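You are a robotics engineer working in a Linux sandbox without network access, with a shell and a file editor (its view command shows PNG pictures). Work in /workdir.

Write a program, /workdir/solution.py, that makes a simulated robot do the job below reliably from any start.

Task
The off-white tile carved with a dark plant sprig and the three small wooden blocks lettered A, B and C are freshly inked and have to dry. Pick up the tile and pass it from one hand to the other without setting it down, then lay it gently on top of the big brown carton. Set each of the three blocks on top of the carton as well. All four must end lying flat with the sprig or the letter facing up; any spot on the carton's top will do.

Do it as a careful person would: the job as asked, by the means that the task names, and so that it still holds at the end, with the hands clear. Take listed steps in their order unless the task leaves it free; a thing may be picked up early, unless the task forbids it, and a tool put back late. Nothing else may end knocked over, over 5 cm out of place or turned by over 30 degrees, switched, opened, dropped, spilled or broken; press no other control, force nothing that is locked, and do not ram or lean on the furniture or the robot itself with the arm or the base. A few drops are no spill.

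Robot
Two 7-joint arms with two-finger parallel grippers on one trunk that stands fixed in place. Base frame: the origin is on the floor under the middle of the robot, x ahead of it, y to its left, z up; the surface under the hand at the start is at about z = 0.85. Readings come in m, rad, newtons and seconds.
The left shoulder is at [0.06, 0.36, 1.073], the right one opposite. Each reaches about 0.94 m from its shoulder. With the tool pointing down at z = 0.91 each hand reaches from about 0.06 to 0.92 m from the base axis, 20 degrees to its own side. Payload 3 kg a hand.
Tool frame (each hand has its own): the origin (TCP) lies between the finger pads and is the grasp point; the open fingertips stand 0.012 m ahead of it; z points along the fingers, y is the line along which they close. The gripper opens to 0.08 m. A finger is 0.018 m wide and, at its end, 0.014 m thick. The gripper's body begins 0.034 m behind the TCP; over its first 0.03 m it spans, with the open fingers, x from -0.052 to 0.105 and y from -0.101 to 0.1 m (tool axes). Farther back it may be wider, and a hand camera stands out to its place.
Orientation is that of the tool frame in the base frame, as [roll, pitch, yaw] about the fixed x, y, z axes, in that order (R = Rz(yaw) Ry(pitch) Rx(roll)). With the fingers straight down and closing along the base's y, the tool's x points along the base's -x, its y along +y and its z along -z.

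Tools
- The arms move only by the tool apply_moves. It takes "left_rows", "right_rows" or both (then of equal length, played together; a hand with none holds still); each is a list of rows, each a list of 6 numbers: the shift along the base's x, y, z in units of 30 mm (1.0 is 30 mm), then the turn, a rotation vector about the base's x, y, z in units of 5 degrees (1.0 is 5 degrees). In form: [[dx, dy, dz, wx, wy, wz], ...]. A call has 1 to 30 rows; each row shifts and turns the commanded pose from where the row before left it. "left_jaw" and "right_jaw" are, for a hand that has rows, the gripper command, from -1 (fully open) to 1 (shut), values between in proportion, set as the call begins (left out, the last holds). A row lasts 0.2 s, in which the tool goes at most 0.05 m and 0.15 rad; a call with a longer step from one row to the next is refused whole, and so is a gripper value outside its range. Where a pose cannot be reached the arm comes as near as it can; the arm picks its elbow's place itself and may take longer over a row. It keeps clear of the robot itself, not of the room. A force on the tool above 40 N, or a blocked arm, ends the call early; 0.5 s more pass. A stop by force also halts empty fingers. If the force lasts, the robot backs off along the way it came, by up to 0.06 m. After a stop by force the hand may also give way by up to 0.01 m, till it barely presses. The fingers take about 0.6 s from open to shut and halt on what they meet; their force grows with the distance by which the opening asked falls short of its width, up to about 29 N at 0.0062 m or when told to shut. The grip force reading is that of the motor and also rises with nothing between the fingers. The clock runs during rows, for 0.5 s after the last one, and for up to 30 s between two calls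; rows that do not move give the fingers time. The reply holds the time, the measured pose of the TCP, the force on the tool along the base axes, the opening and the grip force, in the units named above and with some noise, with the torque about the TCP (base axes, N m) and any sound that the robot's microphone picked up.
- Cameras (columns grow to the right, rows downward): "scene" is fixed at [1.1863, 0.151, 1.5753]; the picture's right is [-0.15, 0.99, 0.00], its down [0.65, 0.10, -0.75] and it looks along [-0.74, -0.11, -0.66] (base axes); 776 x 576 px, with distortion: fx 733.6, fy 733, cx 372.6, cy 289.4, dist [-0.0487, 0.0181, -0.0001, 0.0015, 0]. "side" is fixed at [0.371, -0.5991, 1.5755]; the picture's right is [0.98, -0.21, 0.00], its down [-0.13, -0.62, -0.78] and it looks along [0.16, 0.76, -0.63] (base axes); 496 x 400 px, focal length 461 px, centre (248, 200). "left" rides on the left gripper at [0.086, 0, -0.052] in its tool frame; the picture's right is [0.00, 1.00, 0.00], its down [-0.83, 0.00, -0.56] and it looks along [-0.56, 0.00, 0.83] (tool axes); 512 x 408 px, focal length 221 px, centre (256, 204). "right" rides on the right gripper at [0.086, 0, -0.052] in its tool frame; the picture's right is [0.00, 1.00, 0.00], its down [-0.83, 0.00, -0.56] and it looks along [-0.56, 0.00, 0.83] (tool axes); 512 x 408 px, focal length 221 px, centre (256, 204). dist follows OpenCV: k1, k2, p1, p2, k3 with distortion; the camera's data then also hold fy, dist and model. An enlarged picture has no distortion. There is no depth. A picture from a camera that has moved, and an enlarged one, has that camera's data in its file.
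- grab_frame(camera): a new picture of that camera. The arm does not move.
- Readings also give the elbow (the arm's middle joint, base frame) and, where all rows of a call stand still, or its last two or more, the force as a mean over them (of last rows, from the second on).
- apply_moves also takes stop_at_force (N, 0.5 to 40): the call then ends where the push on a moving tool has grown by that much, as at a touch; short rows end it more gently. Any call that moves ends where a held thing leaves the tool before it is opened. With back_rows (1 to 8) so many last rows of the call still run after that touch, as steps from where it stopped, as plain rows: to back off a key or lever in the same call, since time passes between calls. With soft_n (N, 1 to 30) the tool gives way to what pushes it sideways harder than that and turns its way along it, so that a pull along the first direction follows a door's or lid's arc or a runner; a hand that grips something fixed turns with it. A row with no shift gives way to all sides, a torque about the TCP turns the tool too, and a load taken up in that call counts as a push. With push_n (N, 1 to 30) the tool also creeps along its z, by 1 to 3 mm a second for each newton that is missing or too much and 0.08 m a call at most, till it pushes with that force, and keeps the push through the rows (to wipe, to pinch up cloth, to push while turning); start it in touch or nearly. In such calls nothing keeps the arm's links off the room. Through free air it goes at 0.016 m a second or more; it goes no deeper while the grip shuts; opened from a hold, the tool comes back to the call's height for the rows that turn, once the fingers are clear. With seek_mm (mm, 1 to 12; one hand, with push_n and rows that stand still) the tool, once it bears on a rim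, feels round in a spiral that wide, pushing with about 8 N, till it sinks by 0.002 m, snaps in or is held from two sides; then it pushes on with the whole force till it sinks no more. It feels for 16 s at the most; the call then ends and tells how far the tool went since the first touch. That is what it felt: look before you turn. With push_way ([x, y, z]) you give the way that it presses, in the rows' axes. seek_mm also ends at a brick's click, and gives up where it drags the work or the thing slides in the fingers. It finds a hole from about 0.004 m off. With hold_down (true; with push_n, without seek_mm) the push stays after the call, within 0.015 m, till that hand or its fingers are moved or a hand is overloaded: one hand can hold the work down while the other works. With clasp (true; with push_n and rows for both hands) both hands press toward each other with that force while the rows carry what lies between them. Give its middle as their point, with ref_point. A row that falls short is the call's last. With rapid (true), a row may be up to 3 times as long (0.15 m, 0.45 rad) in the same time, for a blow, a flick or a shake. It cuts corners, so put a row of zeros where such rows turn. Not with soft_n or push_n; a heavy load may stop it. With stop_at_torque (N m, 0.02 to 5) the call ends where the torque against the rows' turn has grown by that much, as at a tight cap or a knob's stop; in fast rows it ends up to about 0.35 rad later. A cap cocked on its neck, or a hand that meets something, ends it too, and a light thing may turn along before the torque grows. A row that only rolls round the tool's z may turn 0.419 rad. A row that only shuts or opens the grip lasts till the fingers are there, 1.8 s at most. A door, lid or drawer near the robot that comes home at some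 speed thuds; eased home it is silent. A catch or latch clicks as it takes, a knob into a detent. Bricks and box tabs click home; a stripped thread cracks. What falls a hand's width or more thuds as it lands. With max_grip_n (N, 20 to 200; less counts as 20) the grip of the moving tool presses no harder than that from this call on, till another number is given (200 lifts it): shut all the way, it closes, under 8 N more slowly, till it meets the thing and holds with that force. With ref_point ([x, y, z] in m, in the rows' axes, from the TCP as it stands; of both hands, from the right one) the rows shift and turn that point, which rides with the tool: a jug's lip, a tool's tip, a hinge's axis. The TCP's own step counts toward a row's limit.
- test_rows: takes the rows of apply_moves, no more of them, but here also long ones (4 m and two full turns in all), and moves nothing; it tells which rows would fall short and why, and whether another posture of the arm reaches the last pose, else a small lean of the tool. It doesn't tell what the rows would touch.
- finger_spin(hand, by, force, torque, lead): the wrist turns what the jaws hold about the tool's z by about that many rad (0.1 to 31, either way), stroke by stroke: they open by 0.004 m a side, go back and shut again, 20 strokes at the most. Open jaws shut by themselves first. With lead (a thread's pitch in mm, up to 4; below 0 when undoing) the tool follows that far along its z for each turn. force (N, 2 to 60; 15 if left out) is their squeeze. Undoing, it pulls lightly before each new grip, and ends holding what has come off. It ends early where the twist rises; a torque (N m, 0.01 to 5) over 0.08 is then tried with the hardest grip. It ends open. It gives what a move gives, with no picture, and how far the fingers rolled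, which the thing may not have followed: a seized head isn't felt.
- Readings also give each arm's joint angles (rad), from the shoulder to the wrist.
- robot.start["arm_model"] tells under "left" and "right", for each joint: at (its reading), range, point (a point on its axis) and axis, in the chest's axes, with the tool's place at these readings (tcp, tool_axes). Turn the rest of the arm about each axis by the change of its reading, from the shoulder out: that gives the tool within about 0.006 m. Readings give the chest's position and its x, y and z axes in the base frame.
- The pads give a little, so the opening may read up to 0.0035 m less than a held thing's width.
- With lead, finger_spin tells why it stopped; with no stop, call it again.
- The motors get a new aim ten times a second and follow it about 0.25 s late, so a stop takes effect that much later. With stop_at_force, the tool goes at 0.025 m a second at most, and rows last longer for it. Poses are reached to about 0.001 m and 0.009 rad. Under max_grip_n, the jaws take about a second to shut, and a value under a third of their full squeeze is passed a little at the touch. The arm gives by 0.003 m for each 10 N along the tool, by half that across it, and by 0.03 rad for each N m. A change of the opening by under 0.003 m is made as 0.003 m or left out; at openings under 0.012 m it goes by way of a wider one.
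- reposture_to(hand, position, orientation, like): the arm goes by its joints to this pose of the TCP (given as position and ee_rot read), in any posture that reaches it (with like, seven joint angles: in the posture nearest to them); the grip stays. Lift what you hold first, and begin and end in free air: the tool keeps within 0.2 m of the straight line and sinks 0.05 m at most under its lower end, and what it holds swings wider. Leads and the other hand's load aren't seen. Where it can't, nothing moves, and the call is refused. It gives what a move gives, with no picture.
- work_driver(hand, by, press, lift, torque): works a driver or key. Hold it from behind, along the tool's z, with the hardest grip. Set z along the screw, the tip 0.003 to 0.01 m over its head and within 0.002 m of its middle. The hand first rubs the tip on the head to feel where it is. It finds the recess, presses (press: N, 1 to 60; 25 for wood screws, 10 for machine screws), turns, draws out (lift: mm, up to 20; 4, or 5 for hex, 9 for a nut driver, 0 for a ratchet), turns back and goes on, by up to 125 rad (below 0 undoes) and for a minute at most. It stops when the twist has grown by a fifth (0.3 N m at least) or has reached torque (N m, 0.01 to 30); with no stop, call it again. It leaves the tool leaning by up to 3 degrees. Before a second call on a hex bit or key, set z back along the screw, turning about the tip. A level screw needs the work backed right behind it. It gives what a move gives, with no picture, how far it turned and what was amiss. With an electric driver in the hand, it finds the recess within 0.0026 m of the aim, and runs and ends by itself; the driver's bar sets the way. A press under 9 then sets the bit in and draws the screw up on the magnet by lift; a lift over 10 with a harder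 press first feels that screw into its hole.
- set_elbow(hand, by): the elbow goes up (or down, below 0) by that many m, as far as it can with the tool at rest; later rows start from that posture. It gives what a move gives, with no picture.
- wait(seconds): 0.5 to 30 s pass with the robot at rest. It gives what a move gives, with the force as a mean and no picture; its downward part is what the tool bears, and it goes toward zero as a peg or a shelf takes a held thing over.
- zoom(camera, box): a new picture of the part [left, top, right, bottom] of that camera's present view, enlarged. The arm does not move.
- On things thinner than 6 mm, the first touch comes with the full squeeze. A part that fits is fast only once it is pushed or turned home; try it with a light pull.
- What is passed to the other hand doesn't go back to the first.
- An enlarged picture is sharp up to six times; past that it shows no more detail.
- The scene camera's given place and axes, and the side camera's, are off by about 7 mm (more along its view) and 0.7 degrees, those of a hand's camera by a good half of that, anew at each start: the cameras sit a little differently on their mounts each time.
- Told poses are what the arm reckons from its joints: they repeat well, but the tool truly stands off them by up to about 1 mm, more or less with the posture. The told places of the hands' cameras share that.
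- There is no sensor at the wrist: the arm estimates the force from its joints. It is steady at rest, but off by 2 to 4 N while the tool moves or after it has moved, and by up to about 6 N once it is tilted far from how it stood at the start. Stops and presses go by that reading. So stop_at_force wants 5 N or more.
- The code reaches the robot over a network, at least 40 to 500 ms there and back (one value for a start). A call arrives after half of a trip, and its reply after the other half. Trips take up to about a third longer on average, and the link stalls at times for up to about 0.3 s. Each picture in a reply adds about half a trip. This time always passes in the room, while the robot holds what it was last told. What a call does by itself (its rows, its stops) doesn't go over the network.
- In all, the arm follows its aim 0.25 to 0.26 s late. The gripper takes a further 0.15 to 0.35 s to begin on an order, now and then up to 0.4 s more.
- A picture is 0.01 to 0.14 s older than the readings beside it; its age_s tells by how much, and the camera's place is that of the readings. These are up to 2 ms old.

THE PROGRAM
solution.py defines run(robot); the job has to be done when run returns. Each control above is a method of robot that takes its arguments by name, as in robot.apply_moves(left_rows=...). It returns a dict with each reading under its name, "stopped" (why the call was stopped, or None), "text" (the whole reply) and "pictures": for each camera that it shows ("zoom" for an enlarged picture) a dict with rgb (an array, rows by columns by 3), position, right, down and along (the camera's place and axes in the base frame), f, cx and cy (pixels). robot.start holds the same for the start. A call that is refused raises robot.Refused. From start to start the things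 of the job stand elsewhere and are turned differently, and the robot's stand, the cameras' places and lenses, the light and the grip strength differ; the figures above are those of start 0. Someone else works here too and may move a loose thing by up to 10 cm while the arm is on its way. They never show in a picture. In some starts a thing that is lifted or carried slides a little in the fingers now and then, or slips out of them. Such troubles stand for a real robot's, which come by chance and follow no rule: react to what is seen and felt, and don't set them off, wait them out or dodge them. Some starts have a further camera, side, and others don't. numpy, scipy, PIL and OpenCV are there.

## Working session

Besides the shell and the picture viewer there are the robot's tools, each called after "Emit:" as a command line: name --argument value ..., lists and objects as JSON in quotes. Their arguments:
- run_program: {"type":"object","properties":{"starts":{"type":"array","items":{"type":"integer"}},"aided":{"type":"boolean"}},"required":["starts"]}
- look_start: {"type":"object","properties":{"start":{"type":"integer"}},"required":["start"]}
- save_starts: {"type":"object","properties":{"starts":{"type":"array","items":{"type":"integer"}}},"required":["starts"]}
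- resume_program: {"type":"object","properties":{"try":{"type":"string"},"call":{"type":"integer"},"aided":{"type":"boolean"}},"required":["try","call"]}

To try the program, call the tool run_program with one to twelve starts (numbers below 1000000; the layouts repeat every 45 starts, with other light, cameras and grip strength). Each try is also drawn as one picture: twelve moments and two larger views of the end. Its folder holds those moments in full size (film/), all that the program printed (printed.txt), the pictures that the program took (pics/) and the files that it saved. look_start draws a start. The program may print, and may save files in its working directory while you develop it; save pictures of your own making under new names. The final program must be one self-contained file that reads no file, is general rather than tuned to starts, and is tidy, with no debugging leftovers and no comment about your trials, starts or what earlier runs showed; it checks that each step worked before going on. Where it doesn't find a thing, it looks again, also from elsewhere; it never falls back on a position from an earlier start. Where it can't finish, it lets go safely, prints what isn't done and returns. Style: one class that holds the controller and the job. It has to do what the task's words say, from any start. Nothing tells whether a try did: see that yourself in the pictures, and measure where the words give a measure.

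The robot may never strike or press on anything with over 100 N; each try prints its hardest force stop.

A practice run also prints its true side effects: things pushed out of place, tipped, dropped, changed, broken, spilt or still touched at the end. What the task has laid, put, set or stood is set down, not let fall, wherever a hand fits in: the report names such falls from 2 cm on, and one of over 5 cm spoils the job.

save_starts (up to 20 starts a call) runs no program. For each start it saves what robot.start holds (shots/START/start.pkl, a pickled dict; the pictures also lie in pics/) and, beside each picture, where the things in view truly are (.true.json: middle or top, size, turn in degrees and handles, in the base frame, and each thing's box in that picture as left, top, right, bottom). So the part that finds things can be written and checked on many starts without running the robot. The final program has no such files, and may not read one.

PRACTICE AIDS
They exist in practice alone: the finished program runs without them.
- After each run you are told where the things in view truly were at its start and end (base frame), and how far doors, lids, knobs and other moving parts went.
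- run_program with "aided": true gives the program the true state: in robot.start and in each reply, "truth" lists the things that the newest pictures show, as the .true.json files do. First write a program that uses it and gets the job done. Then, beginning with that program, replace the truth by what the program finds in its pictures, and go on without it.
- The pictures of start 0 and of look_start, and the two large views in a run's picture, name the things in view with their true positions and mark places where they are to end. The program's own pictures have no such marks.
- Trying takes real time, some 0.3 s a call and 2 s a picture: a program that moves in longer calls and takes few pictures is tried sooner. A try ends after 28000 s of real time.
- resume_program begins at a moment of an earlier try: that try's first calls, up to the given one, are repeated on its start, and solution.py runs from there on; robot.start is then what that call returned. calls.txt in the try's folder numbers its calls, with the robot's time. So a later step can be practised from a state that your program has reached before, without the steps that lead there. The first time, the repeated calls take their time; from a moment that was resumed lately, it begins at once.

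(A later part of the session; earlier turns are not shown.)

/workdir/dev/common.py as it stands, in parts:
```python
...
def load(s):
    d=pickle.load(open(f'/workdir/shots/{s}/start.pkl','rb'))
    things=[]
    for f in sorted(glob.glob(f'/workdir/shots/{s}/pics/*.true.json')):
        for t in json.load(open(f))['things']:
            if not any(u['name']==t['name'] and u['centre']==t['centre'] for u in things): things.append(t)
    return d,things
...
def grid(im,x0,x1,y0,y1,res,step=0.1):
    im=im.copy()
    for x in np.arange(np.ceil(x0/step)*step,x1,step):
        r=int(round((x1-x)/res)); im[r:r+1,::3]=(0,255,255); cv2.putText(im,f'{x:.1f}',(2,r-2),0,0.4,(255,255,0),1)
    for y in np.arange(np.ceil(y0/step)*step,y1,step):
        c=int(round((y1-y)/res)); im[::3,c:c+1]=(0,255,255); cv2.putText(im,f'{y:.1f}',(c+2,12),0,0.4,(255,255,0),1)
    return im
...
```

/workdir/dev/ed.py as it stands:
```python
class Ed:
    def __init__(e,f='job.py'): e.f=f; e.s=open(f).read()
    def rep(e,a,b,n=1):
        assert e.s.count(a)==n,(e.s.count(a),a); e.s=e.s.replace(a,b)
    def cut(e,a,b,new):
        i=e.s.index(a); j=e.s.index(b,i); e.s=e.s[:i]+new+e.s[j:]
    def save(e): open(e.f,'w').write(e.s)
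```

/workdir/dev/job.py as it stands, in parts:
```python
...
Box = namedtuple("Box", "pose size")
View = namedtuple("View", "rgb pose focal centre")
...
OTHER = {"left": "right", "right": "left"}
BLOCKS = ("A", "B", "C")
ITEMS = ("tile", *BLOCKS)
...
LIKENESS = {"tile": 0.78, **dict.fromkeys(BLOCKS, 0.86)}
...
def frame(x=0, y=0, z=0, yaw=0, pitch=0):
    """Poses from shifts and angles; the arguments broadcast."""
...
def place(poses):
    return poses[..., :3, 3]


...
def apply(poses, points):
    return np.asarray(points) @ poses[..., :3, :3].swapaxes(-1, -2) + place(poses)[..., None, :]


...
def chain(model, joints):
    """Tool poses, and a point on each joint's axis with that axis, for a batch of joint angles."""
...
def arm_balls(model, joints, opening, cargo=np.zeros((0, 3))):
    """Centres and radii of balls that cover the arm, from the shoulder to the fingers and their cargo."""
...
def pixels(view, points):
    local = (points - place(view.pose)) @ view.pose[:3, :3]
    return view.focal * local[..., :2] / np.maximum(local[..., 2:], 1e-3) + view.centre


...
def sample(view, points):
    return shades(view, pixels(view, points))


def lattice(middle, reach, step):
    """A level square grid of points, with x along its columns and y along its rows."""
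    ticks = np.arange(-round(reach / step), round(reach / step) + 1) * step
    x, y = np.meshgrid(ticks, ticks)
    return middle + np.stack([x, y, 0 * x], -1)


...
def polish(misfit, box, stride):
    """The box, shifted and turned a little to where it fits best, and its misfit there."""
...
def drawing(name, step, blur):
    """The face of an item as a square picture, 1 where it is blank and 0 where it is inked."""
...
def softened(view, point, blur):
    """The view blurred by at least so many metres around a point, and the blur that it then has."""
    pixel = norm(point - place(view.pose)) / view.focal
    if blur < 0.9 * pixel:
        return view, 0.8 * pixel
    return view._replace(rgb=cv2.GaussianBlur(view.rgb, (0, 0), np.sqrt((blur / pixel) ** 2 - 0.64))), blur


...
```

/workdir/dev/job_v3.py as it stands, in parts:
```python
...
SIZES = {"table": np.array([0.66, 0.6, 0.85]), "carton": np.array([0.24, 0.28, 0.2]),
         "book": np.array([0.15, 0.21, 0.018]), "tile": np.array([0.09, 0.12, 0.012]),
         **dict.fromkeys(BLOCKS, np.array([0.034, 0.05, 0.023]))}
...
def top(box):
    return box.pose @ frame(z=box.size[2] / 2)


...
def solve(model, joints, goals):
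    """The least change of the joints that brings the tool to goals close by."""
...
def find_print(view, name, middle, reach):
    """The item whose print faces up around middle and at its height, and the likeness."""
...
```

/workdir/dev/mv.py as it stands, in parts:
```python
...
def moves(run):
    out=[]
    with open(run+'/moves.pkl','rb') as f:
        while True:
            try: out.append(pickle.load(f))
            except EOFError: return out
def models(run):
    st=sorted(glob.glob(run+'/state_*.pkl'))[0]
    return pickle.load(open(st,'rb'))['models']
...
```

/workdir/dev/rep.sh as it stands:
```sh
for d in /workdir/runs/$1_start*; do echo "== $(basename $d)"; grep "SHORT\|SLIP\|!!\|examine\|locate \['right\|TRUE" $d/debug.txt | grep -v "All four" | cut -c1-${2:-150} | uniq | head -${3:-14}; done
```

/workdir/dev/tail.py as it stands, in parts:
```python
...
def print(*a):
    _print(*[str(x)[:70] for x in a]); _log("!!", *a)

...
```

Emit:
run_program --starts '[137,143,147,173,154,160,152,163]'

```text
start 137: the program ran to its end; ended at 384 s after 154 calls; force stops 0; side effects: none; picture: runs/022_start137/film.png
truly, at the start (base frame, m): lino block middle [0.464, 0.072, 0.856], turned -150.0 degrees; stock carton middle [0.782, -0.143, 0.95], turned 98.0 degrees; type block middle [0.575, 0.251, 0.862], turned 51.0 degrees; type block middle [0.59, 0.113, 0.862], turned -10.0 degrees; type block middle [0.368, 0.286, 0.862], turned -86.0 degrees
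truly, at the end (base frame, m): lino block middle [0.722, -0.123, 1.056], turned -20.0 degrees; stock carton middle [0.781, -0.143, 0.95], turned 98.0 degrees; type block middle [0.793, -0.203, 1.062], turned -30.0 degrees; type block middle [0.698, -0.249, 1.062], turned -90.0 degrees; type block middle [0.83, -0.06, 1.062], turned 150.0 degrees
truly, parts that move: paper table etching paper drawer slides from 0 (shut) to 381 (open) mm: 0 at the start, 0 to 0 on the way, 0 at the end; paper table blotters drawer slides from 0 (shut) to 381 (open) mm: 0 at the start, 0 to 0 on the way, 0 at the end; paper table white mounts drawer slides from 0 (shut) to 381 (open) mm: 0 at the start, 0 to 0 on the way, 0 at the end; paper table cream mounts drawer slides from 0 (shut) to 381 (open) mm: 0 at the start, 0 to 0 on the way, 0 at the end; easel ledge slides from 0 (shut) to 400 (open) mm: -0 at the start, -0 to -0 on the way, -0 at the end
Trouble: C slipped out of the left hand
Trouble: the right hand didn't get hold of A
All four lie on the carton.

start 143: the program ran to its end; ended at 221 s after 106 calls; force stops 0; side effects: none; picture: runs/022_start143/film.png
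truly, at the start (base frame, m): lino block middle [0.349, 0.048, 0.856], turned -25.0 degrees; stock carton middle [0.831, -0.167, 0.95], turned 79.0 degrees; type block middle [0.57, 0.075, 0.862], turned 79.0 degrees; type block middle [0.467, 0.126, 0.862], turned -31.0 degrees; type block middle [0.358, 0.253, 0.862], turned 149.0 degrees; painting middle [0.62, 0.68, 1.015], turned 180.0 degrees; etching paper middle [0.61, -0.16, 0.85], its own corners [[0.535, -0.255, 0.85], [0.685, -0.255, 0.85], [0.685, -0.065, 0.85], [0.535, -0.065, 0.85]], 100% lying open; easel ledge middle [0.62, 0.66, 0.914], slid to -0.0 (shut 0.0, open 0.4); edition book middle [0.4, -0.18, 0.859], turned 0.0 degrees; etching paper middle [0.42, -0.16, 0.85], its own corners [[0.345, -0.255, 0.85], [0.495, -0.255, 0.85], [0.495, -0.065, 0.85], [0.345, -0.065, 0.85]], 100% lying open
truly, at the end (base frame, m): lino block middle [0.757, -0.11, 1.056], turned -11.0 degrees; stock carton middle [0.83, -0.169, 0.95], turned 79.0 degrees; type block middle [0.85, -0.248, 1.062], turned -120.0 degrees; type block middle [0.735, -0.227, 1.062], turned -90.0 degrees; type block middle [0.797, -0.223, 1.062], turned 90.0 degrees
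truly, parts that move: easel ledge slides from 0 (shut) to 400 (open) mm: -0 at the start, -0 to -0 on the way, -0 at the end; paper table etching paper drawer slides from 0 (shut) to 381 (open) mm: 0 at the start, 0 to 0 on the way, 0 at the end; paper table blotters drawer slides from 0 (shut) to 381 (open) mm: 0 at the start, 0 to 0 on the way, 0 at the end; paper table white mounts drawer slides from 0 (shut) to 381 (open) mm: 0 at the start, 0 to 0 on the way, 0 at the end; paper table cream mounts drawer slides from 0 (shut) to 381 (open) mm: 0 at the start, 0 to 0 on the way, 0 at the end
All four lie on the carton.

start 147: the program ran to its end; ended at 240 s after 103 calls; force stops 0; side effects: none; picture: runs/022_start147/film.png
truly, at the start (base frame, m): lino block middle [0.435, 0.083, 0.856], turned -16.0 degrees; stock carton middle [0.815, -0.165, 0.95], turned -1.0 degrees; type block middle [0.556, 0.079, 0.862], turned 97.0 degrees; type block middle [0.594, 0.001, 0.862], turned 60.0 degrees; type block middle [0.472, 0.256, 0.862], turned 36.0 degrees; edition book middle [0.45, -0.18, 0.859], turned 0.0 degrees; etching paper middle [0.47, -0.16, 0.85], its own corners [[0.395, -0.255, 0.85], [0.545, -0.255, 0.85], [0.545, -0.065, 0.85], [0.395, -0.065, 0.85]], 100% lying open; etching paper middle [0.66, -0.16, 0.85], its own corners [[0.585, -0.255, 0.85], [0.735, -0.255, 0.85], [0.735, -0.065, 0.85], [0.585, -0.065, 0.85]], 100% lying open; press felt middle [0.842, 0.132, 0.851], its own corners [[0.716, 0.009, 0.851], [0.955, 0.005, 0.851], [0.962, 0.246, 0.851], [0.723, 0.251, 0.851]], 100% lying open
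truly, at the end (base frame, m): lino block middle [0.756, -0.102, 1.056], turned -2.0 degrees; stock carton middle [0.815, -0.165, 0.95], turned -1.0 degrees; type block middle [0.767, -0.232, 1.062], turned 60.0 degrees; type block middle [0.857, -0.247, 1.062], turned 90.0 degrees; type block middle [0.737, -0.274, 1.062], turned -90.0 degrees
truly, parts that move: paper table etching paper drawer slides from 0 (shut) to 381 (open) mm: 0 at the start, 0 to 0 on the way, 0 at the end; paper table blotters drawer slides from 0 (shut) to 381 (open) mm: 0 at the start, 0 to 0 on the way, 0 at the end; paper table white mounts drawer slides from 0 (shut) to 381 (open) mm: 0 at the start, 0 to 0 on the way, 0 at the end; easel ledge slides from 0 (shut) to 400 (open) mm: -0 at the start, -0 to -0 on the way, -0 at the end
All four lie on the carton.

start 173: the program ran to its end; ended at 105 s after 62 calls; force stops 0; side effects: lino block is still touched; picture: runs/022_start173/film.png
truly, at the start (base frame, m): lino block middle [0.385, 0.188, 0.856], turned 168.0 degrees; stock carton middle [0.807, -0.079, 0.95], turned 91.0 degrees; type block middle [0.607, 0.04, 0.862], turned 169.0 degrees; type block middle [0.649, 0.172, 0.862], turned 84.0 degrees; type block middle [0.519, 0.126, 0.862], turned -160.0 degrees
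truly, at the end (base frame, m): lino block middle [0.427, 0.087, 1.1], turned 128.0 degrees; stock carton middle [0.807, -0.079, 0.95], turned 91.0 degrees; type block middle [0.607, 0.04, 0.862], turned 169.0 degrees; type block middle [0.649, 0.172, 0.862], turned 84.0 degrees; type block middle [0.519, 0.126, 0.862], turned -160.0 degrees; etching paper middle [0.47, -0.11, 0.85], its own corners [[0.395, -0.205, 0.85], [0.545, -0.205, 0.85], [0.545, -0.015, 0.85], [0.395, -0.015, 0.85]], 100% lying open; edition book middle [0.45, -0.13, 0.859], turned 0.0 degrees; etching paper middle [0.66, -0.11, 0.85], its own corners [[0.585, -0.205, 0.85], [0.735, -0.205, 0.85], [0.735, -0.015, 0.85], [0.585, -0.015, 0.85]], 100% lying open; paper table etching paper drawer middle [0.67, 0.001, 0.753], slid to 0.0 (shut 0.0, open 0.381)
truly, parts that move: paper table etching paper drawer slides from 0 (shut) to 381 (open) mm: 0 at the start, 0 to 0 on the way, 0 at the end; paper table blotters drawer slides from 0 (shut) to 381 (open) mm: 0 at the start, 0 to 0 on the way, 0 at the end; paper table white mounts drawer slides from 0 (shut) to 381 (open) mm: 0 at the start, 0 to 0 on the way, 0 at the end
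Trouble: the right hand didn't arrive: out of reach
Trouble: the right hand didn't arrive: out of reach
Trouble: the right hand didn't arrive: out of reach
Trouble: the right hand didn't arrive: out of reach
Trouble: the right hand didn't arrive: out of reach
Trouble: the right hand didn't arrive: out of reach
Trouble: the right hand didn't arrive: out of reach
Trouble: the right hand didn't arrive: out of reach
Trouble: no safe way for the left arm to change its posture
Not on the carton as asked: tile, A, B, C

start 154: the program ran to its end; ended at 336 s after 161 calls; force stops 0; side effects: none; picture: runs/022_start154/film.png
truly, at the start (base frame, m): lino block middle [0.559, 0.108, 0.856], turned 104.0 degrees; stock carton middle [0.87, -0.171, 0.95], turned 73.0 degrees; type block middle [0.678, 0.045, 0.862], turned -153.0 degrees; type block middle [0.632, -0.023, 0.862], turned 83.0 degrees; type block middle [0.621, 0.251, 0.862], turned -66.0 degrees; etching paper middle [0.66, -0.16, 0.85], its own corners [[0.585, -0.255, 0.85], [0.735, -0.255, 0.85], [0.735, -0.065, 0.85], [0.585, -0.065, 0.85]], 100% lying open; edition book middle [0.45, -0.18, 0.859], turned 0.0 degrees; etching paper middle [0.47, -0.16, 0.85], its own corners [[0.395, -0.255, 0.85], [0.545, -0.255, 0.85], [0.545, -0.065, 0.85], [0.395, -0.065, 0.85]], 100% lying open
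truly, at the end (base frame, m): lino block middle [0.824, -0.116, 1.056], turned 150.0 degrees; stock carton middle [0.869, -0.171, 0.95], turned 73.0 degrees; type block middle [0.855, -0.244, 1.062], turned -90.0 degrees; type block middle [0.776, -0.207, 1.062], turned 60.0 degrees; type block middle [0.906, -0.18, 1.062], turned -90.0 degrees
truly, parts that move: paper table etching paper drawer slides from 0 (shut) to 381 (open) mm: 0 at the start, 0 to 0 on the way, 0 at the end; paper table blotters drawer slides from 0 (shut) to 381 (open) mm: 0 at the start, 0 to 0 on the way, 0 at the end; paper table white mounts drawer slides from 0 (shut) to 381 (open) mm: 0 at the start, 0 to 0 on the way, 0 at the end; paper table cream mounts drawer slides from 0 (shut) to 381 (open) mm: 0 at the start, 0 to 0 on the way, 0 at the end; easel ledge slides from 0 (shut) to 400 (open) mm: -0 at the start, -0 to -0 on the way, -0 at the end
Trouble: tile doesn't show where it was
Trouble: no safe way for the left hand
Trouble: A doesn't show where it was
Trouble: A slipped out of the right hand
All four lie on the carton.

start 160: the program ran to its end; ended at 380 s after 171 calls; force stops 0; side effects: none; picture: runs/022_start160/film.png
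truly, at the start (base frame, m): lino block middle [0.414, 0.232, 0.856], turned 8.0 degrees; stock carton middle [0.87, -0.206, 0.95], turned 91.0 degrees; type block middle [0.671, 0.098, 0.862], turned 83.0 degrees; type block middle [0.49, 0.03, 0.862], turned 75.0 degrees; type block middle [0.568, 0.031, 0.862], turned 35.0 degrees; edition book middle [0.45, -0.18, 0.859], turned 0.0 degrees; etching paper middle [0.47, -0.16, 0.85], its own corners [[0.395, -0.255, 0.85], [0.545, -0.255, 0.85], [0.545, -0.065, 0.85], [0.395, -0.065, 0.85]], 100% lying open; etching paper middle [0.66, -0.16, 0.85], its own corners [[0.585, -0.255, 0.85], [0.735, -0.255, 0.85], [0.735, -0.065, 0.85], [0.585, -0.065, 0.85]], 100% lying open
truly, at the end (base frame, m): lino block middle [0.805, -0.17, 1.056], turned 15.0 degrees; stock carton middle [0.869, -0.205, 0.95], turned 91.0 degrees; type block middle [0.919, -0.221, 1.062], turned 90.0 degrees; type block middle [0.774, -0.298, 1.062], turned 90.0 degrees; type block middle [0.862, -0.281, 1.062], turned 120.0 degrees
truly, parts that move: paper table etching paper drawer slides from 0 (shut) to 381 (open) mm: 0 at the start, 0 to 0 on the way, 0 at the end; paper table blotters drawer slides from 0 (shut) to 381 (open) mm: 0 at the start, 0 to 0 on the way, 0 at the end; easel ledge slides from 0 (shut) to 400 (open) mm: -0 at the start, -0 to -0 on the way, -0 at the end; paper table white mounts drawer slides from 0 (shut) to 381 (open) mm: 0 at the start, 0 to 0 on the way, 0 at the end; paper table cream mounts drawer slides from 0 (shut) to 381 (open) mm: 0 at the start, 0 to 0 on the way, 0 at the end
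Trouble: B slipped out of the right hand
Trouble: C slipped out of the right hand
Trouble: C slipped out of the right hand
All four lie on the carton.

start 152: the program ran to its end; ended at 294 s after 143 calls; force stops 0; side effects: none; picture: runs/022_start152/film.png
truly, at the start (base frame, m): lino block middle [0.58, 0.177, 0.856], turned -47.0 degrees; stock carton middle [0.706, -0.298, 0.95], turned 141.0 degrees; type block middle [0.706, -0.04, 0.862], turned -168.0 degrees; type block middle [0.77, 0.218, 0.862], turned 105.0 degrees; type block middle [0.711, 0.151, 0.862], turned -41.0 degrees; edition book middle [0.438, -0.057, 0.859], turned -45.0 degrees; etching paper middle [0.467, -0.057, 0.85], its own corners [[0.346, -0.071, 0.85], [0.453, -0.177, 0.85], [0.587, -0.042, 0.85], [0.481, 0.064, 0.85]], 100% lying open; etching paper middle [0.601, -0.191, 0.85], its own corners [[0.481, -0.205, 0.85], [0.587, -0.311, 0.85], [0.721, -0.177, 0.85], [0.615, -0.071, 0.85]], 100% lying open
truly, at the end (base frame, m): lino block middle [0.729, -0.226, 1.056], turned 35.0 degrees; stock carton middle [0.706, -0.298, 0.95], turned 140.0 degrees; type block middle [0.685, -0.368, 1.062], turned -179.0 degrees; type block middle [0.588, -0.345, 1.062], turned 60.0 degrees; type block middle [0.623, -0.278, 1.062], turned 60.0 degrees
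truly, parts that move: paper table etching paper drawer slides from 0 (shut) to 381 (open) mm: 0 at the start, 0 to 0 on the way, 0 at the end; paper table blotters drawer slides from 0 (shut) to 381 (open) mm: 0 at the start, 0 to 0 on the way, 0 at the end; paper table white mounts drawer slides from 0 (shut) to 381 (open) mm: 0 at the start, 0 to 0 on the way, 0 at the end; easel ledge slides from 0 (shut) to 400 (open) mm: -0 at the start, -0 to -0 on the way, -0 at the end
Trouble: the left hand didn't get hold of C
All four lie on the carton.

start 163: the program ran to its end; ended at 259 s after 125 calls; force stops 0; side effects: none; picture: runs/022_start163/film.png
truly, at the start (base frame, m): lino block middle [0.538, 0.113, 0.856], turned -95.0 degrees; stock carton middle [0.87, -0.15, 0.95], turned 90.0 degrees; type block middle [0.678, 0.16, 0.862], turned -67.0 degrees; type block middle [0.667, -0.004, 0.862], turned 92.0 degrees; type block middle [0.6, 0.234, 0.862], turned 64.0 degrees; edition book middle [0.45, -0.18, 0.859], turned 0.0 degrees; etching paper middle [0.47, -0.16, 0.85], its own corners [[0.395, -0.255, 0.85], [0.545, -0.255, 0.85], [0.545, -0.065, 0.85], [0.395, -0.065, 0.85]], 100% lying open
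truly, at the end (base frame, m): lino block middle [0.808, -0.116, 1.056], turned -15.0 degrees; stock carton middle [0.869, -0.15, 0.95], turned 90.0 degrees; type block middle [0.848, -0.244, 1.062], turned -90.0 degrees; type block middle [0.788, -0.229, 1.062], turned 90.0 degrees; type block middle [0.907, -0.169, 1.062], turned 90.0 degrees
truly, parts that move: paper table etching paper drawer slides from 0 (shut) to 381 (open) mm: 0 at the start, 0 to 0 on the way, 0 at the end; paper table blotters drawer slides from 0 (shut) to 381 (open) mm: 0 at the start, 0 to 0 on the way, 0 at the end; paper table white mounts drawer slides from 0 (shut) to 381 (open) mm: 0 at the start, 0 to 0 on the way, 0 at the end; paper table cream mounts drawer slides from 0 (shut) to 381 (open) mm: 0 at the start, 0 to 0 on the way, 0 at the end; easel ledge slides from 0 (shut) to 400 (open) mm: -0 at the start, -0 to -0 on the way, -0 at the end
Trouble: tile doesn't show where it was
Trouble: no safe way for the left hand
All four lie on the carton.
```

```bash
cd /workdir; sh dev/rep.sh 022 170 7; grep -B7 -A3 "get hold" runs/022_start137/debug.txt runs/022_start152/debug.txt -h | cut -c1-220
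```

```text
== 022_start137
[105] locate ['right', 'tile']
    SLIP 64 left [0.373 0.286 0.948] [-3.14 -0.52 -3.08] stopped in row 5 (le of 5 [0 0 0 0 0 0]
!! Trouble: C slipped out of the left hand
!! Trouble: the right hand didn't get hold of A
[298] examine ['C']
[364] examine ['A']
== 022_start143
[90] locate ['right', 'tile']
== 022_start147
[100] locate ['right', 'tile']
== 022_start152
!! Trouble: the left hand didn't get hold of C
== 022_start154
[95] locate ['right', 'tile']
!! Trouble: tile doesn't show where it was
!! Trouble: no safe way for the left hand
!! Trouble: A doesn't show where it was
    SLIP 120 right [0.674 0.042 0.948] [ 3.14  0.26 -2.66] stopped in row 5 (ri of 5 [0 0 0 0 0 0]
!! Trouble: A slipped out of the right hand
== 022_start160
    SLIP 72 right [0.49  0.029 0.948] [3.14 0.   2.88] stopped in row 5 (ri of 5 [0 0 0 0 0 0]
!! Trouble: B slipped out of the right hand
    SLIP 104 right [0.57  0.025 1.129] [ 3.14 -0.27 -2.52] stopped in row 10 (r of 30 [ 0.32 -0.33 -0.02  0.   -0.    0.94]
!! Trouble: C slipped out of the right hand
    SLIP 123 right [ 0.672 -0.08   1.123] [ 3.13 -0.26 -1.76] stopped in row 22 (r of 30 [ 0.29 -0.32 -0.02 -0.   -0.    0.94]
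!! Trouble: C slipped out of the right hand
[326] examine ['C']
== 022_start163
!! Trouble: tile doesn't show where it was
!! Trouble: no safe way for the left hand
== 022_start173
    SHORT right  as the arm can: row 4 (row 4: the arm would meet the other arm; short by 0.011 m and 0.0 rad) right joints al
    SHORT right  as the arm can: row 1 (row 1: the arm would meet the other arm; short by 0.032 m and 0.0 rad) right joints al
!! Trouble: the right hand didn't arrive: out of reach
    SHORT right  as the arm can: row 1 (row 1: the arm would meet the other arm; short by 0.012 m and 0.0 rad) right joints al
    SHORT right  as the arm can: row 1 (row 1: the arm would meet the other arm; short by 0.033 m and 0.0 rad) right joints al
!! Trouble: the right hand didn't arrive: out of reach
    SHORT right  as the arm can: row 1 (row 1: the arm would meet the other arm; short by 0.013 m and 0.0 rad) right joints al
    notice B (0.6977,-0.2487,1.0615,-89.7) d=1 L=0.95
  (call 108)
[262] move_block []
    notice A (0.5741,0.2504,0.8615,50.9) d=2 L=0.98
    right {'stop_at_force': 10} open=None -> w=0.0720 at [0.5714 0.2467 0.8675] F=[0.8 0.3 2.7] stop=
    right {} open=0 -> w=0.0000 at [0.5714 0.2468 0.8676] F=[0.8 0.3 2.6] stop=
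    right {} open=0.07 -> w=0.0700 at [0.5714 0.2468 0.8676] F=[0.8 0.3 2.6] stop=
!! Trouble: the right hand didn't get hold of A
[279] survey []
[298] examine ['C']
[298] examine ['C']
--
    notice tile (0.7297,-0.2287,1.0560,35.8) d=19 L=0.91
  (call 54)
[115] move_block []
    notice C (0.7112,0.1496,0.8615,-41.2) d=1 L=0.97; A unseen; B (0.7707,0.2179,0.8615,105.3) d=2 L=0.91
    left {'stop_at_force': 10} open=None -> w=0.0558 at [0.7073 0.1444 0.8672] F=[0.2 1.  1.4] stop=
    left {} open=0 -> w=0.0000 at [0.7073 0.1445 0.8674] F=[0.2 1.  1.5] stop=
    left {} open=0.054000000000000006 -> w=0.0538 at [0.7073 0.1445 0.8674] F=[0.2 1.  1.4] stop=
!! Trouble: the left hand didn't get hold of C
[133] survey []
    carton (0.7042,-0.2990,0.9500,-39.4); book (0.4389,-0.0557,0.8590,-44.8); table (0.7249,-0.0847,0.4250,-44.5); tile (0.7291,-0.2284,1.0560,35.4); A (0.7065,-0.0398,0.8615,-168.9); B (0.7697,0.2186,0.8615,104.9); C (0
  (call 73)
```

```bash
cd /workdir/dev; grep -v "notice" ../runs/022_start173/debug.txt | sed -n 7,24p | cut -c1-150; python - <<'E'
from mv import *
run='../runs/022_start173'; mod=models(run)
for m in moves(run):
    if 'meet' in m[4]:
        q={h:np.array(m[3][h+'_joint angles']) for h in OTHER}
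        (cl,),rl=arm_balls(mod['left'],q['left'][None],m[3]['left_grip_width']); (cr,),rr=arm_balls(mod['right'],q['right'][None],0.044)
        d=cdist(cr,cl)-rr[:,None]-rl; i,j=np.unravel_index(d.argmin(),d.shape)
        print(m[0],q,d.min().round(3),i,j,cr[i],cl[j]); print(np.round(m[3]['right_position'],3),np.round(m[3]['left_position'],3))
        print(chain(mod['right'],q['right'][None])[1][0][[3,4,6]],chain(mod['left'],q['left'][None])[1][0][[3,4,6]])
        break
E
```

```text
    left {'stop_at_force': 10} open=None -> w=0.0441 at [0.4082 0.1809 0.8642] F=[3.1 0.2 1. ] stop=
  (call 20)
[37] pick_tile []
[41] swing ['right']
    right {'stop_at_force': 10} open=None -> w=0.0441 at [0.3139 0.172  0.856 ] F=[ 0.1 -2.2  4. ] stop=
    right {} open=0 -> w=0.0118 at [0.3138 0.172  0.8559] F=[ 0.1 -2.1  4. ] stop=
  (call 30)
[56] hand_over []
[60] locate ['left', 'tile']
    left {'stop_at_force': 10} open=None -> w=0.0441 at [0.4661 0.1184 1.0498] F=[0.5 0.2 0.4] stop=
    left {} open=0 -> w=0.0118 at [0.4663 0.1187 1.0498] F=[-0.4 -0.7  1.4] stop=
    right {} open=0.044 -> w=0.0437 at [0.3798 0.1005 1.0498] F=[0.7 2.1 4.3] stop=
    SHORT right  as the arm can: row 4 (row 4: the arm would meet the other arm; short by 0.011 m and 0.0 rad) right joints al
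  (call 39)
[75] lay_tile []
    SHORT right  as the arm can: row 1 (row 1: the arm would meet the other arm; short by 0.032 m and 0.0 rad) right joints al
!! Trouble: the right hand didn't arrive: out of reach
    SHORT right  as the arm can: row 1 (row 1: the arm would meet the other arm; short by 0.012 m and 0.0 rad) right joints al
38 {'left': array([-0.07,  0.43,  0.23,  1.93,  0.94,  2.03, -0.89]), 'right': array([ 1.4 ,  0.27,  0.03,  2.17, -1.49,  1.65,  0.87])} 0.023 27 1 [0.11 0.17 1.05] [0.06 0.31 1.07]
[0.34 0.11 1.05] [0.47 0.12 1.05]
[[ 0.09 -0.2   1.36]
 [ 0.13  0.11  1.12]
 [ 0.24  0.14  1.05]] [[0.27 0.36 1.33]
 [0.59 0.29 1.12]
 [0.54 0.18 1.05]]
```

```bash
cd /workdir; grep -B9 -A3 "tile doesn't show" runs/022_start163/debug.txt | cut -c1-200; ls runs/022_start173/film; ls runs/022_start163/pics | grep png | tr '\n' ' '
```

```text
    left {'stop_at_force': 6} open=None -> w=0.0118 at [ 0.7809 -0.0109  1.0556] F=[ 1.8 -0.2  3.4] stop=stopped in row 9 (left hand): the force on the tool changed by as much
    left {} open=0.044 -> w=0.0438 at [ 0.7809 -0.0109  1.0555] F=[ 2.5 -0.7  1.8] stop=
    notice tile (0.7807,-0.0642,1.0560,-15.0) d=1 L=0.94
  (call 47)
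[99] push_tile_in []
[99] push []
[99] swing ['right']
    right {} open=0.08 -> w=0.0798 at [ 0.4431 -0.3178  1.3679] F=[-0.7  0.   0.4] stop=
    notice tile unseen; A unseen; B unseen; C unseen
!! Trouble: tile doesn't show where it was
[109] survey []
    carton (0.8725,-0.1537,0.9500,-90.2); book (0.4501,-0.1814,0.8590,0.3); table (0.6709,0.0018,0.4250,0.4); tile (0.7807,-0.0642,1.0560,-15.0); A (0.6781,0.1600,0.8615,-67.8); B (0.6677,-0.0046,0.86
  (call 64)
00_0s.png
01_11s.png
02_21s.png
03_35s.png
04_41s.png
05_52s.png
06_59s.png
07_72s.png
08_78s.png
09_88s.png
10_97s.png
11_105s.png
000_left.png 000_right.png 000_scene.png 000_side.png 005_right.png 007_right.png 009_left.png 012_left.png 014_left.png 017_left.png 020_left.png 027_left.png 031_left.png 039_left.png 051_right.png 054_right.png 061_right.png 068_left.png 072_right.png 074_right.png 077_left.png 080_left.png 082_left.png 085_left.png 090_left.png 096_right.png 098_right.png 100_left.png 102_left.png 105_left.png 108_right.png 119_right.png 122_right.png 133_right.png 137_right.png 149_right.png 153_right.png 
```

```bash
cd /workdir/dev; python - <<'E'
import cv2,numpy as np
a=[cv2.imread(f'../runs/022_start163/pics/{n}.png') for n in ('068_left','051_right')]
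cv2.imwrite('o.png',np.hstack(a))
E
grep -A14 "tile doesn't show" ../runs/022_start163/debug.txt | cut -c1-160 | tail -11;  grep -B3 -A2 "A doesn't show" ../runs/022_start154/debug.txt | cut -c1-260
```

```text
[124] push_tile_in []
[124] push []
    notice tile unseen; A unseen; B unseen; C unseen
    left {'stop_at_force': 10} open=None -> w=0.0748 at [ 0.7899 -0.0721  1.0674] F=[ 1.3  2.1 -1.2] stop=
    notice tile unseen
[144] locate ['left', 'tile']
!! Trouble: no safe way for the left hand
[144] survey []
[144] swing ['left']
    left {} open=0.08 -> w=0.0798 at [0.3555 0.3807 1.3337] F=[ 0.1 -1.5  1.9] stop=
    carton (0.8719,-0.1537,0.9500,-90.0); book (0.4497,-0.1819,0.8590,0.1); table (0.6709,0.0018,0.4250,0.4); tile (0.8129,-0.1193,1.0560,-14.4); A (0.6785,0.15
  (call 100)
[202] move_block []
    notice A unseen; C unseen
!! Trouble: A doesn't show where it was
[210] survey []
    carton (0.8707,-0.1729,0.9500,73.0); book (0.4475,-0.1837,0.8590,-0.1); table (0.6692,-0.0016,0.4250,0.1); tile (0.8268,-0.1164,1.0560,150.9); A (0.6762,0.0427,0.8615,-152.8); B (0.7783,-0.2086,1.0615,60.0); C (0.6186,0.2494,0.8615,-66.6)
```

View /workdir/dev/o.png

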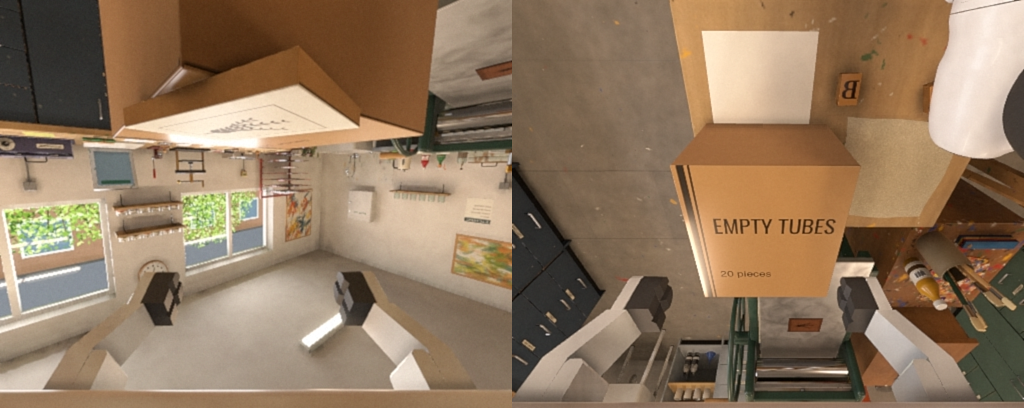

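```bash
cd /workdir/dev; ls ../runs/022_start154/pics | grep png | sed -n 24,44p | tr '\n' ' '; grep -c . ../runs/022_start154/calls.txt; grep -n "grab" ../runs/022_start154/calls.txt | awk '$2>195 && $2<235' | tr '\n' ';'
```

```text
090_left.png 093_left.png 098_left.png 101_right.png 103_right.png 106_left.png 109_left.png 111_left.png 114_right.png 125_right.png 128_right.png 132_right.png 134_right.png 137_left.png 139_left.png 141_left.png 144_right.png 154_right.png 156_right.png 158_left.png 160_left.png 161
100:100 202.6 s grab_frame;102:102 208.4 s grab_frame;106:106 216.2 s grab_frame;108:108 218.1 s grab_frame;110:110 221.7 s grab_frame;112:112 224.2 s grab_frame;114:114 226.5 s grab_frame;
```

```bash
cd /workdir/dev; python - <<'E'
import cv2,numpy as np
a=[cv2.imread(f'../runs/022_start154/pics/{n}.png') for n in ('128_right','144_right')]
cv2.imwrite('o.png',np.hstack(a))
E
grep -A4 "A doesn't show" ../runs/022_start154/debug.txt | cut -c1-100 | tail -1;  grep -A6 "A doesn't show" ../runs/022_start154/debug.txt | grep notice
```

```text
[226] move_block []
    notice A unseen; C unseen
```

View /workdir/dev/o.png

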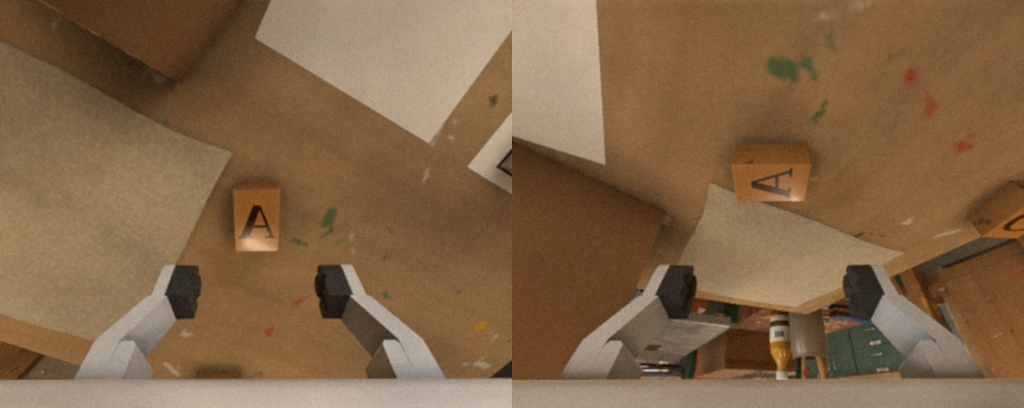

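```bash
cd /workdir/dev; cat > t30.py <<'E'
import json,glob,pickle,cv2,sys,os
os.environ['OMP_NUM_THREADS']='1'
import numpy as np, job
from job import *
np.set_printoptions(precision=2,suppress=True,linewidth=200)
def states(run):
    return [pickle.load(open(f,'rb')) for f in sorted(glob.glob(run+'/state_*.pkl'),key=lambda f:int(f.split('_')[-1][:-4]))]
def views(run):
    st=states(run)[0]
    for f in sorted(glob.glob(run+'/pics/*.png')):
        h=f.split('_')[-1][:-4]
        if h not in OTHER or '/000_' in f: continue
        j=json.load(open(f[:-3]+'json')); C=np.transpose([j[a] for a in ('right','down','along')]); Ct=np.transpose([[0,1,0],[-0.83,0,-0.56],[-0.56,0,0.83]])
        pose=frame(*(j['position']+C@Ct.T@st['mounts'][h])); pose[:3,:3]=C
        yield f.split('/')[-1][:-4],View(cv2.imread(f)[...,::-1].astype(np.float32),pose,j['f'],np.array([j['cx'],j['cy']]))
def fit(view,name,guess,mode):
    step = guess.size[0] / 36
    view, blur = softened(view, place(guess.pose), 0.85 * step)
    face = drawing(name, step, blur); grid = lattice(0, len(face) // 2 * step, step)
    inside = np.all(np.abs(grid[..., :2]) < guess.size[:2] / 2 - max(0.002, 2 * blur), -1)
    points = grid[inside] + [0, 0, guess.size[2] / 2]; wanted = face[inside]
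    def misfit(box):
        rgb = sample(view, apply(box.pose, points)[None])[0]
        shade = rgb[:,0]-rgb[:,2] if mode==1 else rgb[:, :2].sum(1)
        seen = np.isfinite(shade)
        if seen.mean() < 0.7: return 0.0
        s,w=shade[seen],wanted[seen]
        if mode==2: s=np.minimum(s,np.percentile(s,60))
        if mode==3:
            x,y,_=points[seen].T*30; B=np.linalg.qr(np.c_[x*0+1,x,y,x*x,x*y,y*y])[0]; s=s-B@(B.T@s); w=w-B@(B.T@w)
        spread = np.cov(s,w)
        return -spread[0, 1] / np.sqrt((spread[0, 0] + (5 if mode==1 else 20)) * spread[1, 1])
    box,u=polish(misfit,guess,2*step); return box,-u
def one(run):
    S=states(run); out=[]
    for f,v in views(run):
        for name in ITEMS:
            for st in (S[0],S[-1]):
                if name not in st['things']: continue
                b=Box(*st['things'][name]); at=pixels(v,place(b.pose)); d=place(v.pose)-place(b.pose)
                if not(20<at[0]<490 and 20<at[1]<370) or norm(d)>0.4 or d[2]<0.4*norm(d): continue
                L=[fit(v,name,b,m)[1] for m in range(4)]
                out.append((run[-3:],f,name,norm(d),*L))
    return out
if __name__=='__main__':
    from multiprocessing import Pool
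    R=sum(Pool(2).map(one,sorted(glob.glob('../runs/019_*')+glob.glob('../runs/022_*'))),[])
    pickle.dump(R,open('t30.pkl','wb'))
    for kind in (BLOCKS,['tile']):
        L=np.array([r[4:] for r in R if r[2] in kind]); vis=L.max(1)>0.75
        print(kind,len(L),vis.sum()); print(np.percentile(L[vis],[0,3,10,50],axis=0)); print('absent',np.percentile(L[~vis],[50,90,97,100],axis=0))
    for r in R:
        if max(r[4:])>0.6 and r[4]<LIKENESS[r[2]]: print(r[:3],np.array(r[3:]))
E
time python t30.py
```

```text
('A', 'B', 'C') 446 233
[[0.04 0.31 0.04 0.18]
 [0.58 0.46 0.58 0.78]
 [0.79 0.85 0.86 0.91]
 [0.96 0.97 0.97 0.96]]
absent [[0.26 0.27 0.24 0.21]
 [0.47 0.48 0.46 0.47]
 [0.57 0.6  0.59 0.61]
 [0.7  0.66 0.74 0.67]]
['tile'] 158 72
[[0.35 0.18 0.52 0.75]
 [0.78 0.25 0.78 0.81]
 [0.82 0.37 0.84 0.89]
 [0.92 0.69 0.93 0.93]]
absent [[0.32 0.3  0.38 0.3 ]
 [0.54 0.44 0.55 0.49]
 [0.58 0.5  0.64 0.56]
 [0.65 0.55 0.71 0.58]]
('107', '020_left', 'C') [0.21 0.18 0.61 0.26 0.47]
('107', '025_left', 'A') [0.33 0.54 0.37 0.75 0.62]
('107', '025_left', 'A') [0.33 0.54 0.37 0.75 0.62]
('107', '050_right', 'tile') [0.37 0.65 0.5  0.65 0.58]
('107', '075_left', 'B') [0.18 0.85 0.97 0.87 0.93]
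('107', '075_left', 'B') [0.18 0.85 0.97 0.87 0.93]
('136', '052_left', 'C') [0.27 0.59 0.59 0.71 0.79]
('136', '078_right', 'B') [0.37 0.55 0.66 0.58 0.23]
('136', '087_right', 'B') [0.37 0.57 0.6  0.59 0.21]
('136', '111_right', 'A') [0.22 0.54 0.4  0.62 0.51]
('136', '126_right', 'C') [0.14 0.7  0.91 0.84 0.95]
('136', '129_right', 'tile') [0.24 0.71 0.34 0.71 0.75]
('157', '031_right', 'C') [0.33 0.76 0.41 0.9  0.8 ]
('157', '138_right', 'A') [0.12 0.42 0.68 0.45 0.81]
('157', '138_right', 'C') [0.13 0.76 0.85 0.92 0.93]
('137', '018_left', 'A') [0.36 0.52 0.48 0.49 0.78]
('137', '021_left', 'B') [0.2  0.53 0.66 0.5  0.75]
('137', '164_right', 'B') [0.32 0.7  0.49 0.74 0.65]
('137', '179_right', 'A') [0.13 0.69 0.86 0.83 0.93]
('137', '179_right', 'B') [0.2  0.37 0.28 0.38 0.61]
('137', '181_right', 'C') [0.25 0.79 0.6  0.82 0.8 ]
('143', '025_left', 'B') [0.26 0.59 0.31 0.61 0.85]
('143', '053_right', 'B') [0.3  0.04 0.79 0.04 0.18]
('143', '095_right', 'tile') [0.19 0.78 0.61 0.78 0.8 ]
('147', '084_right', 'C') [0.31 0.64 0.82 0.76 0.95]
('147', '126_right', 'B') [0.19 0.68 0.93 0.68 0.95]
('152', '020_left', 'C') [0.21 0.22 0.64 0.31 0.46]
('152', '025_left', 'A') [0.33 0.73 0.52 0.86 0.75]
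('152', '051_right', 'tile') [0.38 0.64 0.43 0.65 0.57]
('152', '071_right', 'A') [0.4  0.42 0.27 0.37 0.61]
('152', '172_right', 'A') [0.22 0.64 0.45 0.65 0.65]
('154', '055_right', 'B') [0.3  0.76 0.43 0.4  0.45]
('154', '055_right', 'C') [0.38 0.62 0.51 0.62 0.52]
('154', '058_right', 'B') [0.3  0.75 0.81 0.74 0.66]
('154', '063_right', 'tile') [0.29 0.35 0.29 0.52 0.81]
('154', '128_right', 'tile') [0.26 0.57 0.52 0.64 0.34]
('154', '128_right', 'A') [0.18 0.67 0.95 0.84 0.88]
('154', '144_right', 'A') [0.16 0.75 0.96 0.86 0.92]
('154', '165_right', 'tile') [0.24 0.58 0.55 0.71 0.49]
('160', '029_left', 'B') [0.22 0.67 0.57 0.68 0.67]
('160', '061_right', 'A') [0.39 0.29 0.64 0.57 0.46]
('160', '069_right', 'A') [0.39 0.58 0.65 0.59 0.47]
('160', '075_left', 'B') [0.34 0.38 0.38 0.17 0.63]
('160', '112_right', 'A') [0.29 0.83 0.52 0.83 0.78]
('160', '126_right', 'A') [ 0.24 -0.04  0.61 -0.04  0.33]
('160', '148_right', 'A') [0.24 0.61 0.92 0.68 0.95]
('160', '181_right', 'C') [0.12 0.39 0.7  0.55 0.89]
('173', '020_left', 'A') [0.31 0.56 0.25 0.52 0.63]
('173', '020_left', 'A') [0.31 0.56 0.25 0.52 0.63]
('173', '020_left', 'C') [0.21 0.58 0.42 0.58 0.81]
('173', '020_left', 'C') [0.21 0.58 0.42 0.58 0.81]
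('173', '025_left', 'C') [0.23 0.8  0.73 0.8  0.86]
('173', '025_left', 'C') [0.23 0.8  0.73 0.8  0.86]
real	0m54.765s
user	1m19.746s
sys	0m0.434s
```

```bash
cd /workdir/dev; python - <<'E'
from ed import Ed
e=Ed()
e.cut('''    wanted = face[inside]

    def misfit(box):''','''    box, unlikeness = polish''','''    x, y, _ = points.T / step
    trends = np.c_[np.ones(len(x)), x, y, x * x, x * y, y * y]  # light and glare across the face

    def misfit(box):
        shade = sample(view, apply(box.pose, points)[None])[0, :, :2].sum(1)
        seen = np.isfinite(shade)
        if seen.mean() < 0.7:
            return 0.0
        basis, both = trends[seen], np.c_[shade, face[inside]][seen]
        spread = np.cov((both - basis @ np.linalg.solve(basis.T @ basis, basis.T @ both)).T)
        return -spread[0, 1] / np.sqrt((spread[0, 0] + 20) * spread[1, 1])

''')
e.save()
E
cat > t31.py <<'E'
from t30 import *
import importlib.util
sp=importlib.util.spec_from_file_location('old','job_v3.py'); old=importlib.util.module_from_spec(sp); sp.loader.exec_module(old)
def one(run):
    S=states(run); out=[]; th={k:Box(*v) for k,v in S[0]['things'].items()}
    for f,v in list(views(run))[:7]:
        for name in ITEMS:
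            for under in ('carton','table'):
                mid=place(top(th[under]))+[0,0,SIZES[name][2]]
                for k,mod in enumerate((old,job)):
                    b,l=mod.find_print(v,name,mid,norm(th[under].size[:2])/2)
                    if b is None: continue
                    true=under=='table' and norm(place(b.pose)-place(th[name].pose))<0.02
                    out.append((run[-3:],f,name,under,k,true,l,1000*norm(place(b.pose)-place(th[name].pose))))
    return out
if __name__=='__main__':
    from multiprocessing import Pool
    R=sum(Pool(2).map(one,sorted(glob.glob('../runs/019_*')+glob.glob('../runs/022_*'))),[])
    for kind in ('A','B','C','tile'):
        for k in (0,1):
            T=[r[6] for r in R if r[2]==kind and r[4]==k and r[5]]
            print(kind,k,'true',len(T),np.percentile(T,[3,10,25,50]),'pass',sum(np.array(T)>LIKENESS[kind]),*[(u,np.sort([r[6] for r in R if r[2]==kind and r[4]==k and not r[5] and r[3]==u])[-4:]) for u in ('carton','table')])
    for r in R:
        if r[4]==1 and not r[5] and r[6]>LIKENESS[r[2]]-0.04: print(r)
E
time python t31.py
```

```text
A 0 true 74 [0.9  0.93 0.95 0.96] pass 74 ('carton', array([0.84, 0.84, 0.84, 0.85])) ('table', array([0.71, 0.71, 0.71, 0.76]))
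A 1 true 75 [0.9  0.92 0.95 0.96] pass 74 ('carton', array([0.86, 0.87, 0.89, 0.9 ])) ('table', array([0.75, 0.76, 0.85, 0.87]))
B 0 true 74 [0.89 0.92 0.94 0.96] pass 72 ('carton', array([0.83, 0.83, 0.84, 0.86])) ('table', array([0.52, 0.56, 0.58, 0.64]))
B 1 true 74 [0.89 0.92 0.94 0.95] pass 73 ('carton', array([0.79, 0.79, 0.79, 0.8 ])) ('table', array([0.57, 0.59, 0.65, 0.68]))
C 0 true 69 [0.89 0.93 0.95 0.96] pass 69 ('carton', array([0.8 , 0.8 , 0.81, 0.82])) ('table', array([0.72, 0.73, 0.77, 0.78]))
C 1 true 70 [0.91 0.92 0.94 0.95] pass 70 ('carton', array([0.73, 0.75, 0.8 , 0.84])) ('table', array([0.7 , 0.71, 0.74, 0.83]))
tile 0 true 82 [0.8  0.86 0.9  0.92] pass 82 ('carton', array([0.66, 0.67, 0.67, 0.67])) ('table', array([0.57, 0.62]))
tile 1 true 82 [0.85 0.89 0.91 0.92] pass 82 ('carton', array([0.68, 0.68, 0.69, 0.7 ])) ('table', array([0.54, 0.69]))
('107', '007_right', 'A', 'carton', 1, False, np.float64(0.8412720039086617), np.float64(320.24193303094086))
('107', '012_left', 'A', 'table', 1, np.False_, np.float64(0.8672781458136514), np.float64(384.09542629512))
('107', '014_left', 'A', 'carton', 1, False, np.float64(0.8297291468901223), np.float64(329.5437310039271))
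('107', '014_left', 'C', 'carton', 1, False, np.float64(0.8411309629049101), np.float64(464.0988439640225))
('136', '015_left', 'A', 'carton', 1, False, np.float64(0.8651691971215353), np.float64(408.1762551112572))
('157', '014_left', 'A', 'carton', 1, False, np.float64(0.8310145339947185), np.float64(501.6834959122282))
('143', '014_left', 'A', 'carton', 1, False, np.float64(0.855928510065054), np.float64(439.09206099365423))
('147', '005_right', 'A', 'carton', 1, False, np.float64(0.8256009319163858), np.float64(573.0647323670865))
('147', '014_left', 'A', 'carton', 1, False, np.float64(0.8536780706739476), np.float64(470.04781003139135))
('152', '012_left', 'A', 'table', 1, np.False_, np.float64(0.8458219341014688), np.float64(388.4858492849622))
('152', '014_left', 'A', 'carton', 1, False, np.float64(0.8334341172702736), np.float64(330.8658833558711))
('154', '014_left', 'A', 'carton', 1, False, np.float64(0.889104745665244), np.float64(343.68930447703053))
('163', '014_left', 'A', 'carton', 1, False, np.float64(0.8983011213488848), np.float64(368.2676147413831))
('173', '014_left', 'A', 'carton', 1, False, np.float64(0.8608517475411362), np.float64(431.1188659776833))
('173', '020_left', 'C', 'table', 1, np.False_, np.float64(0.8268459410964695), np.float64(511.01310032482303))
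real	3m41.366s
user	6m56.154s
sys	0m11.999s
```

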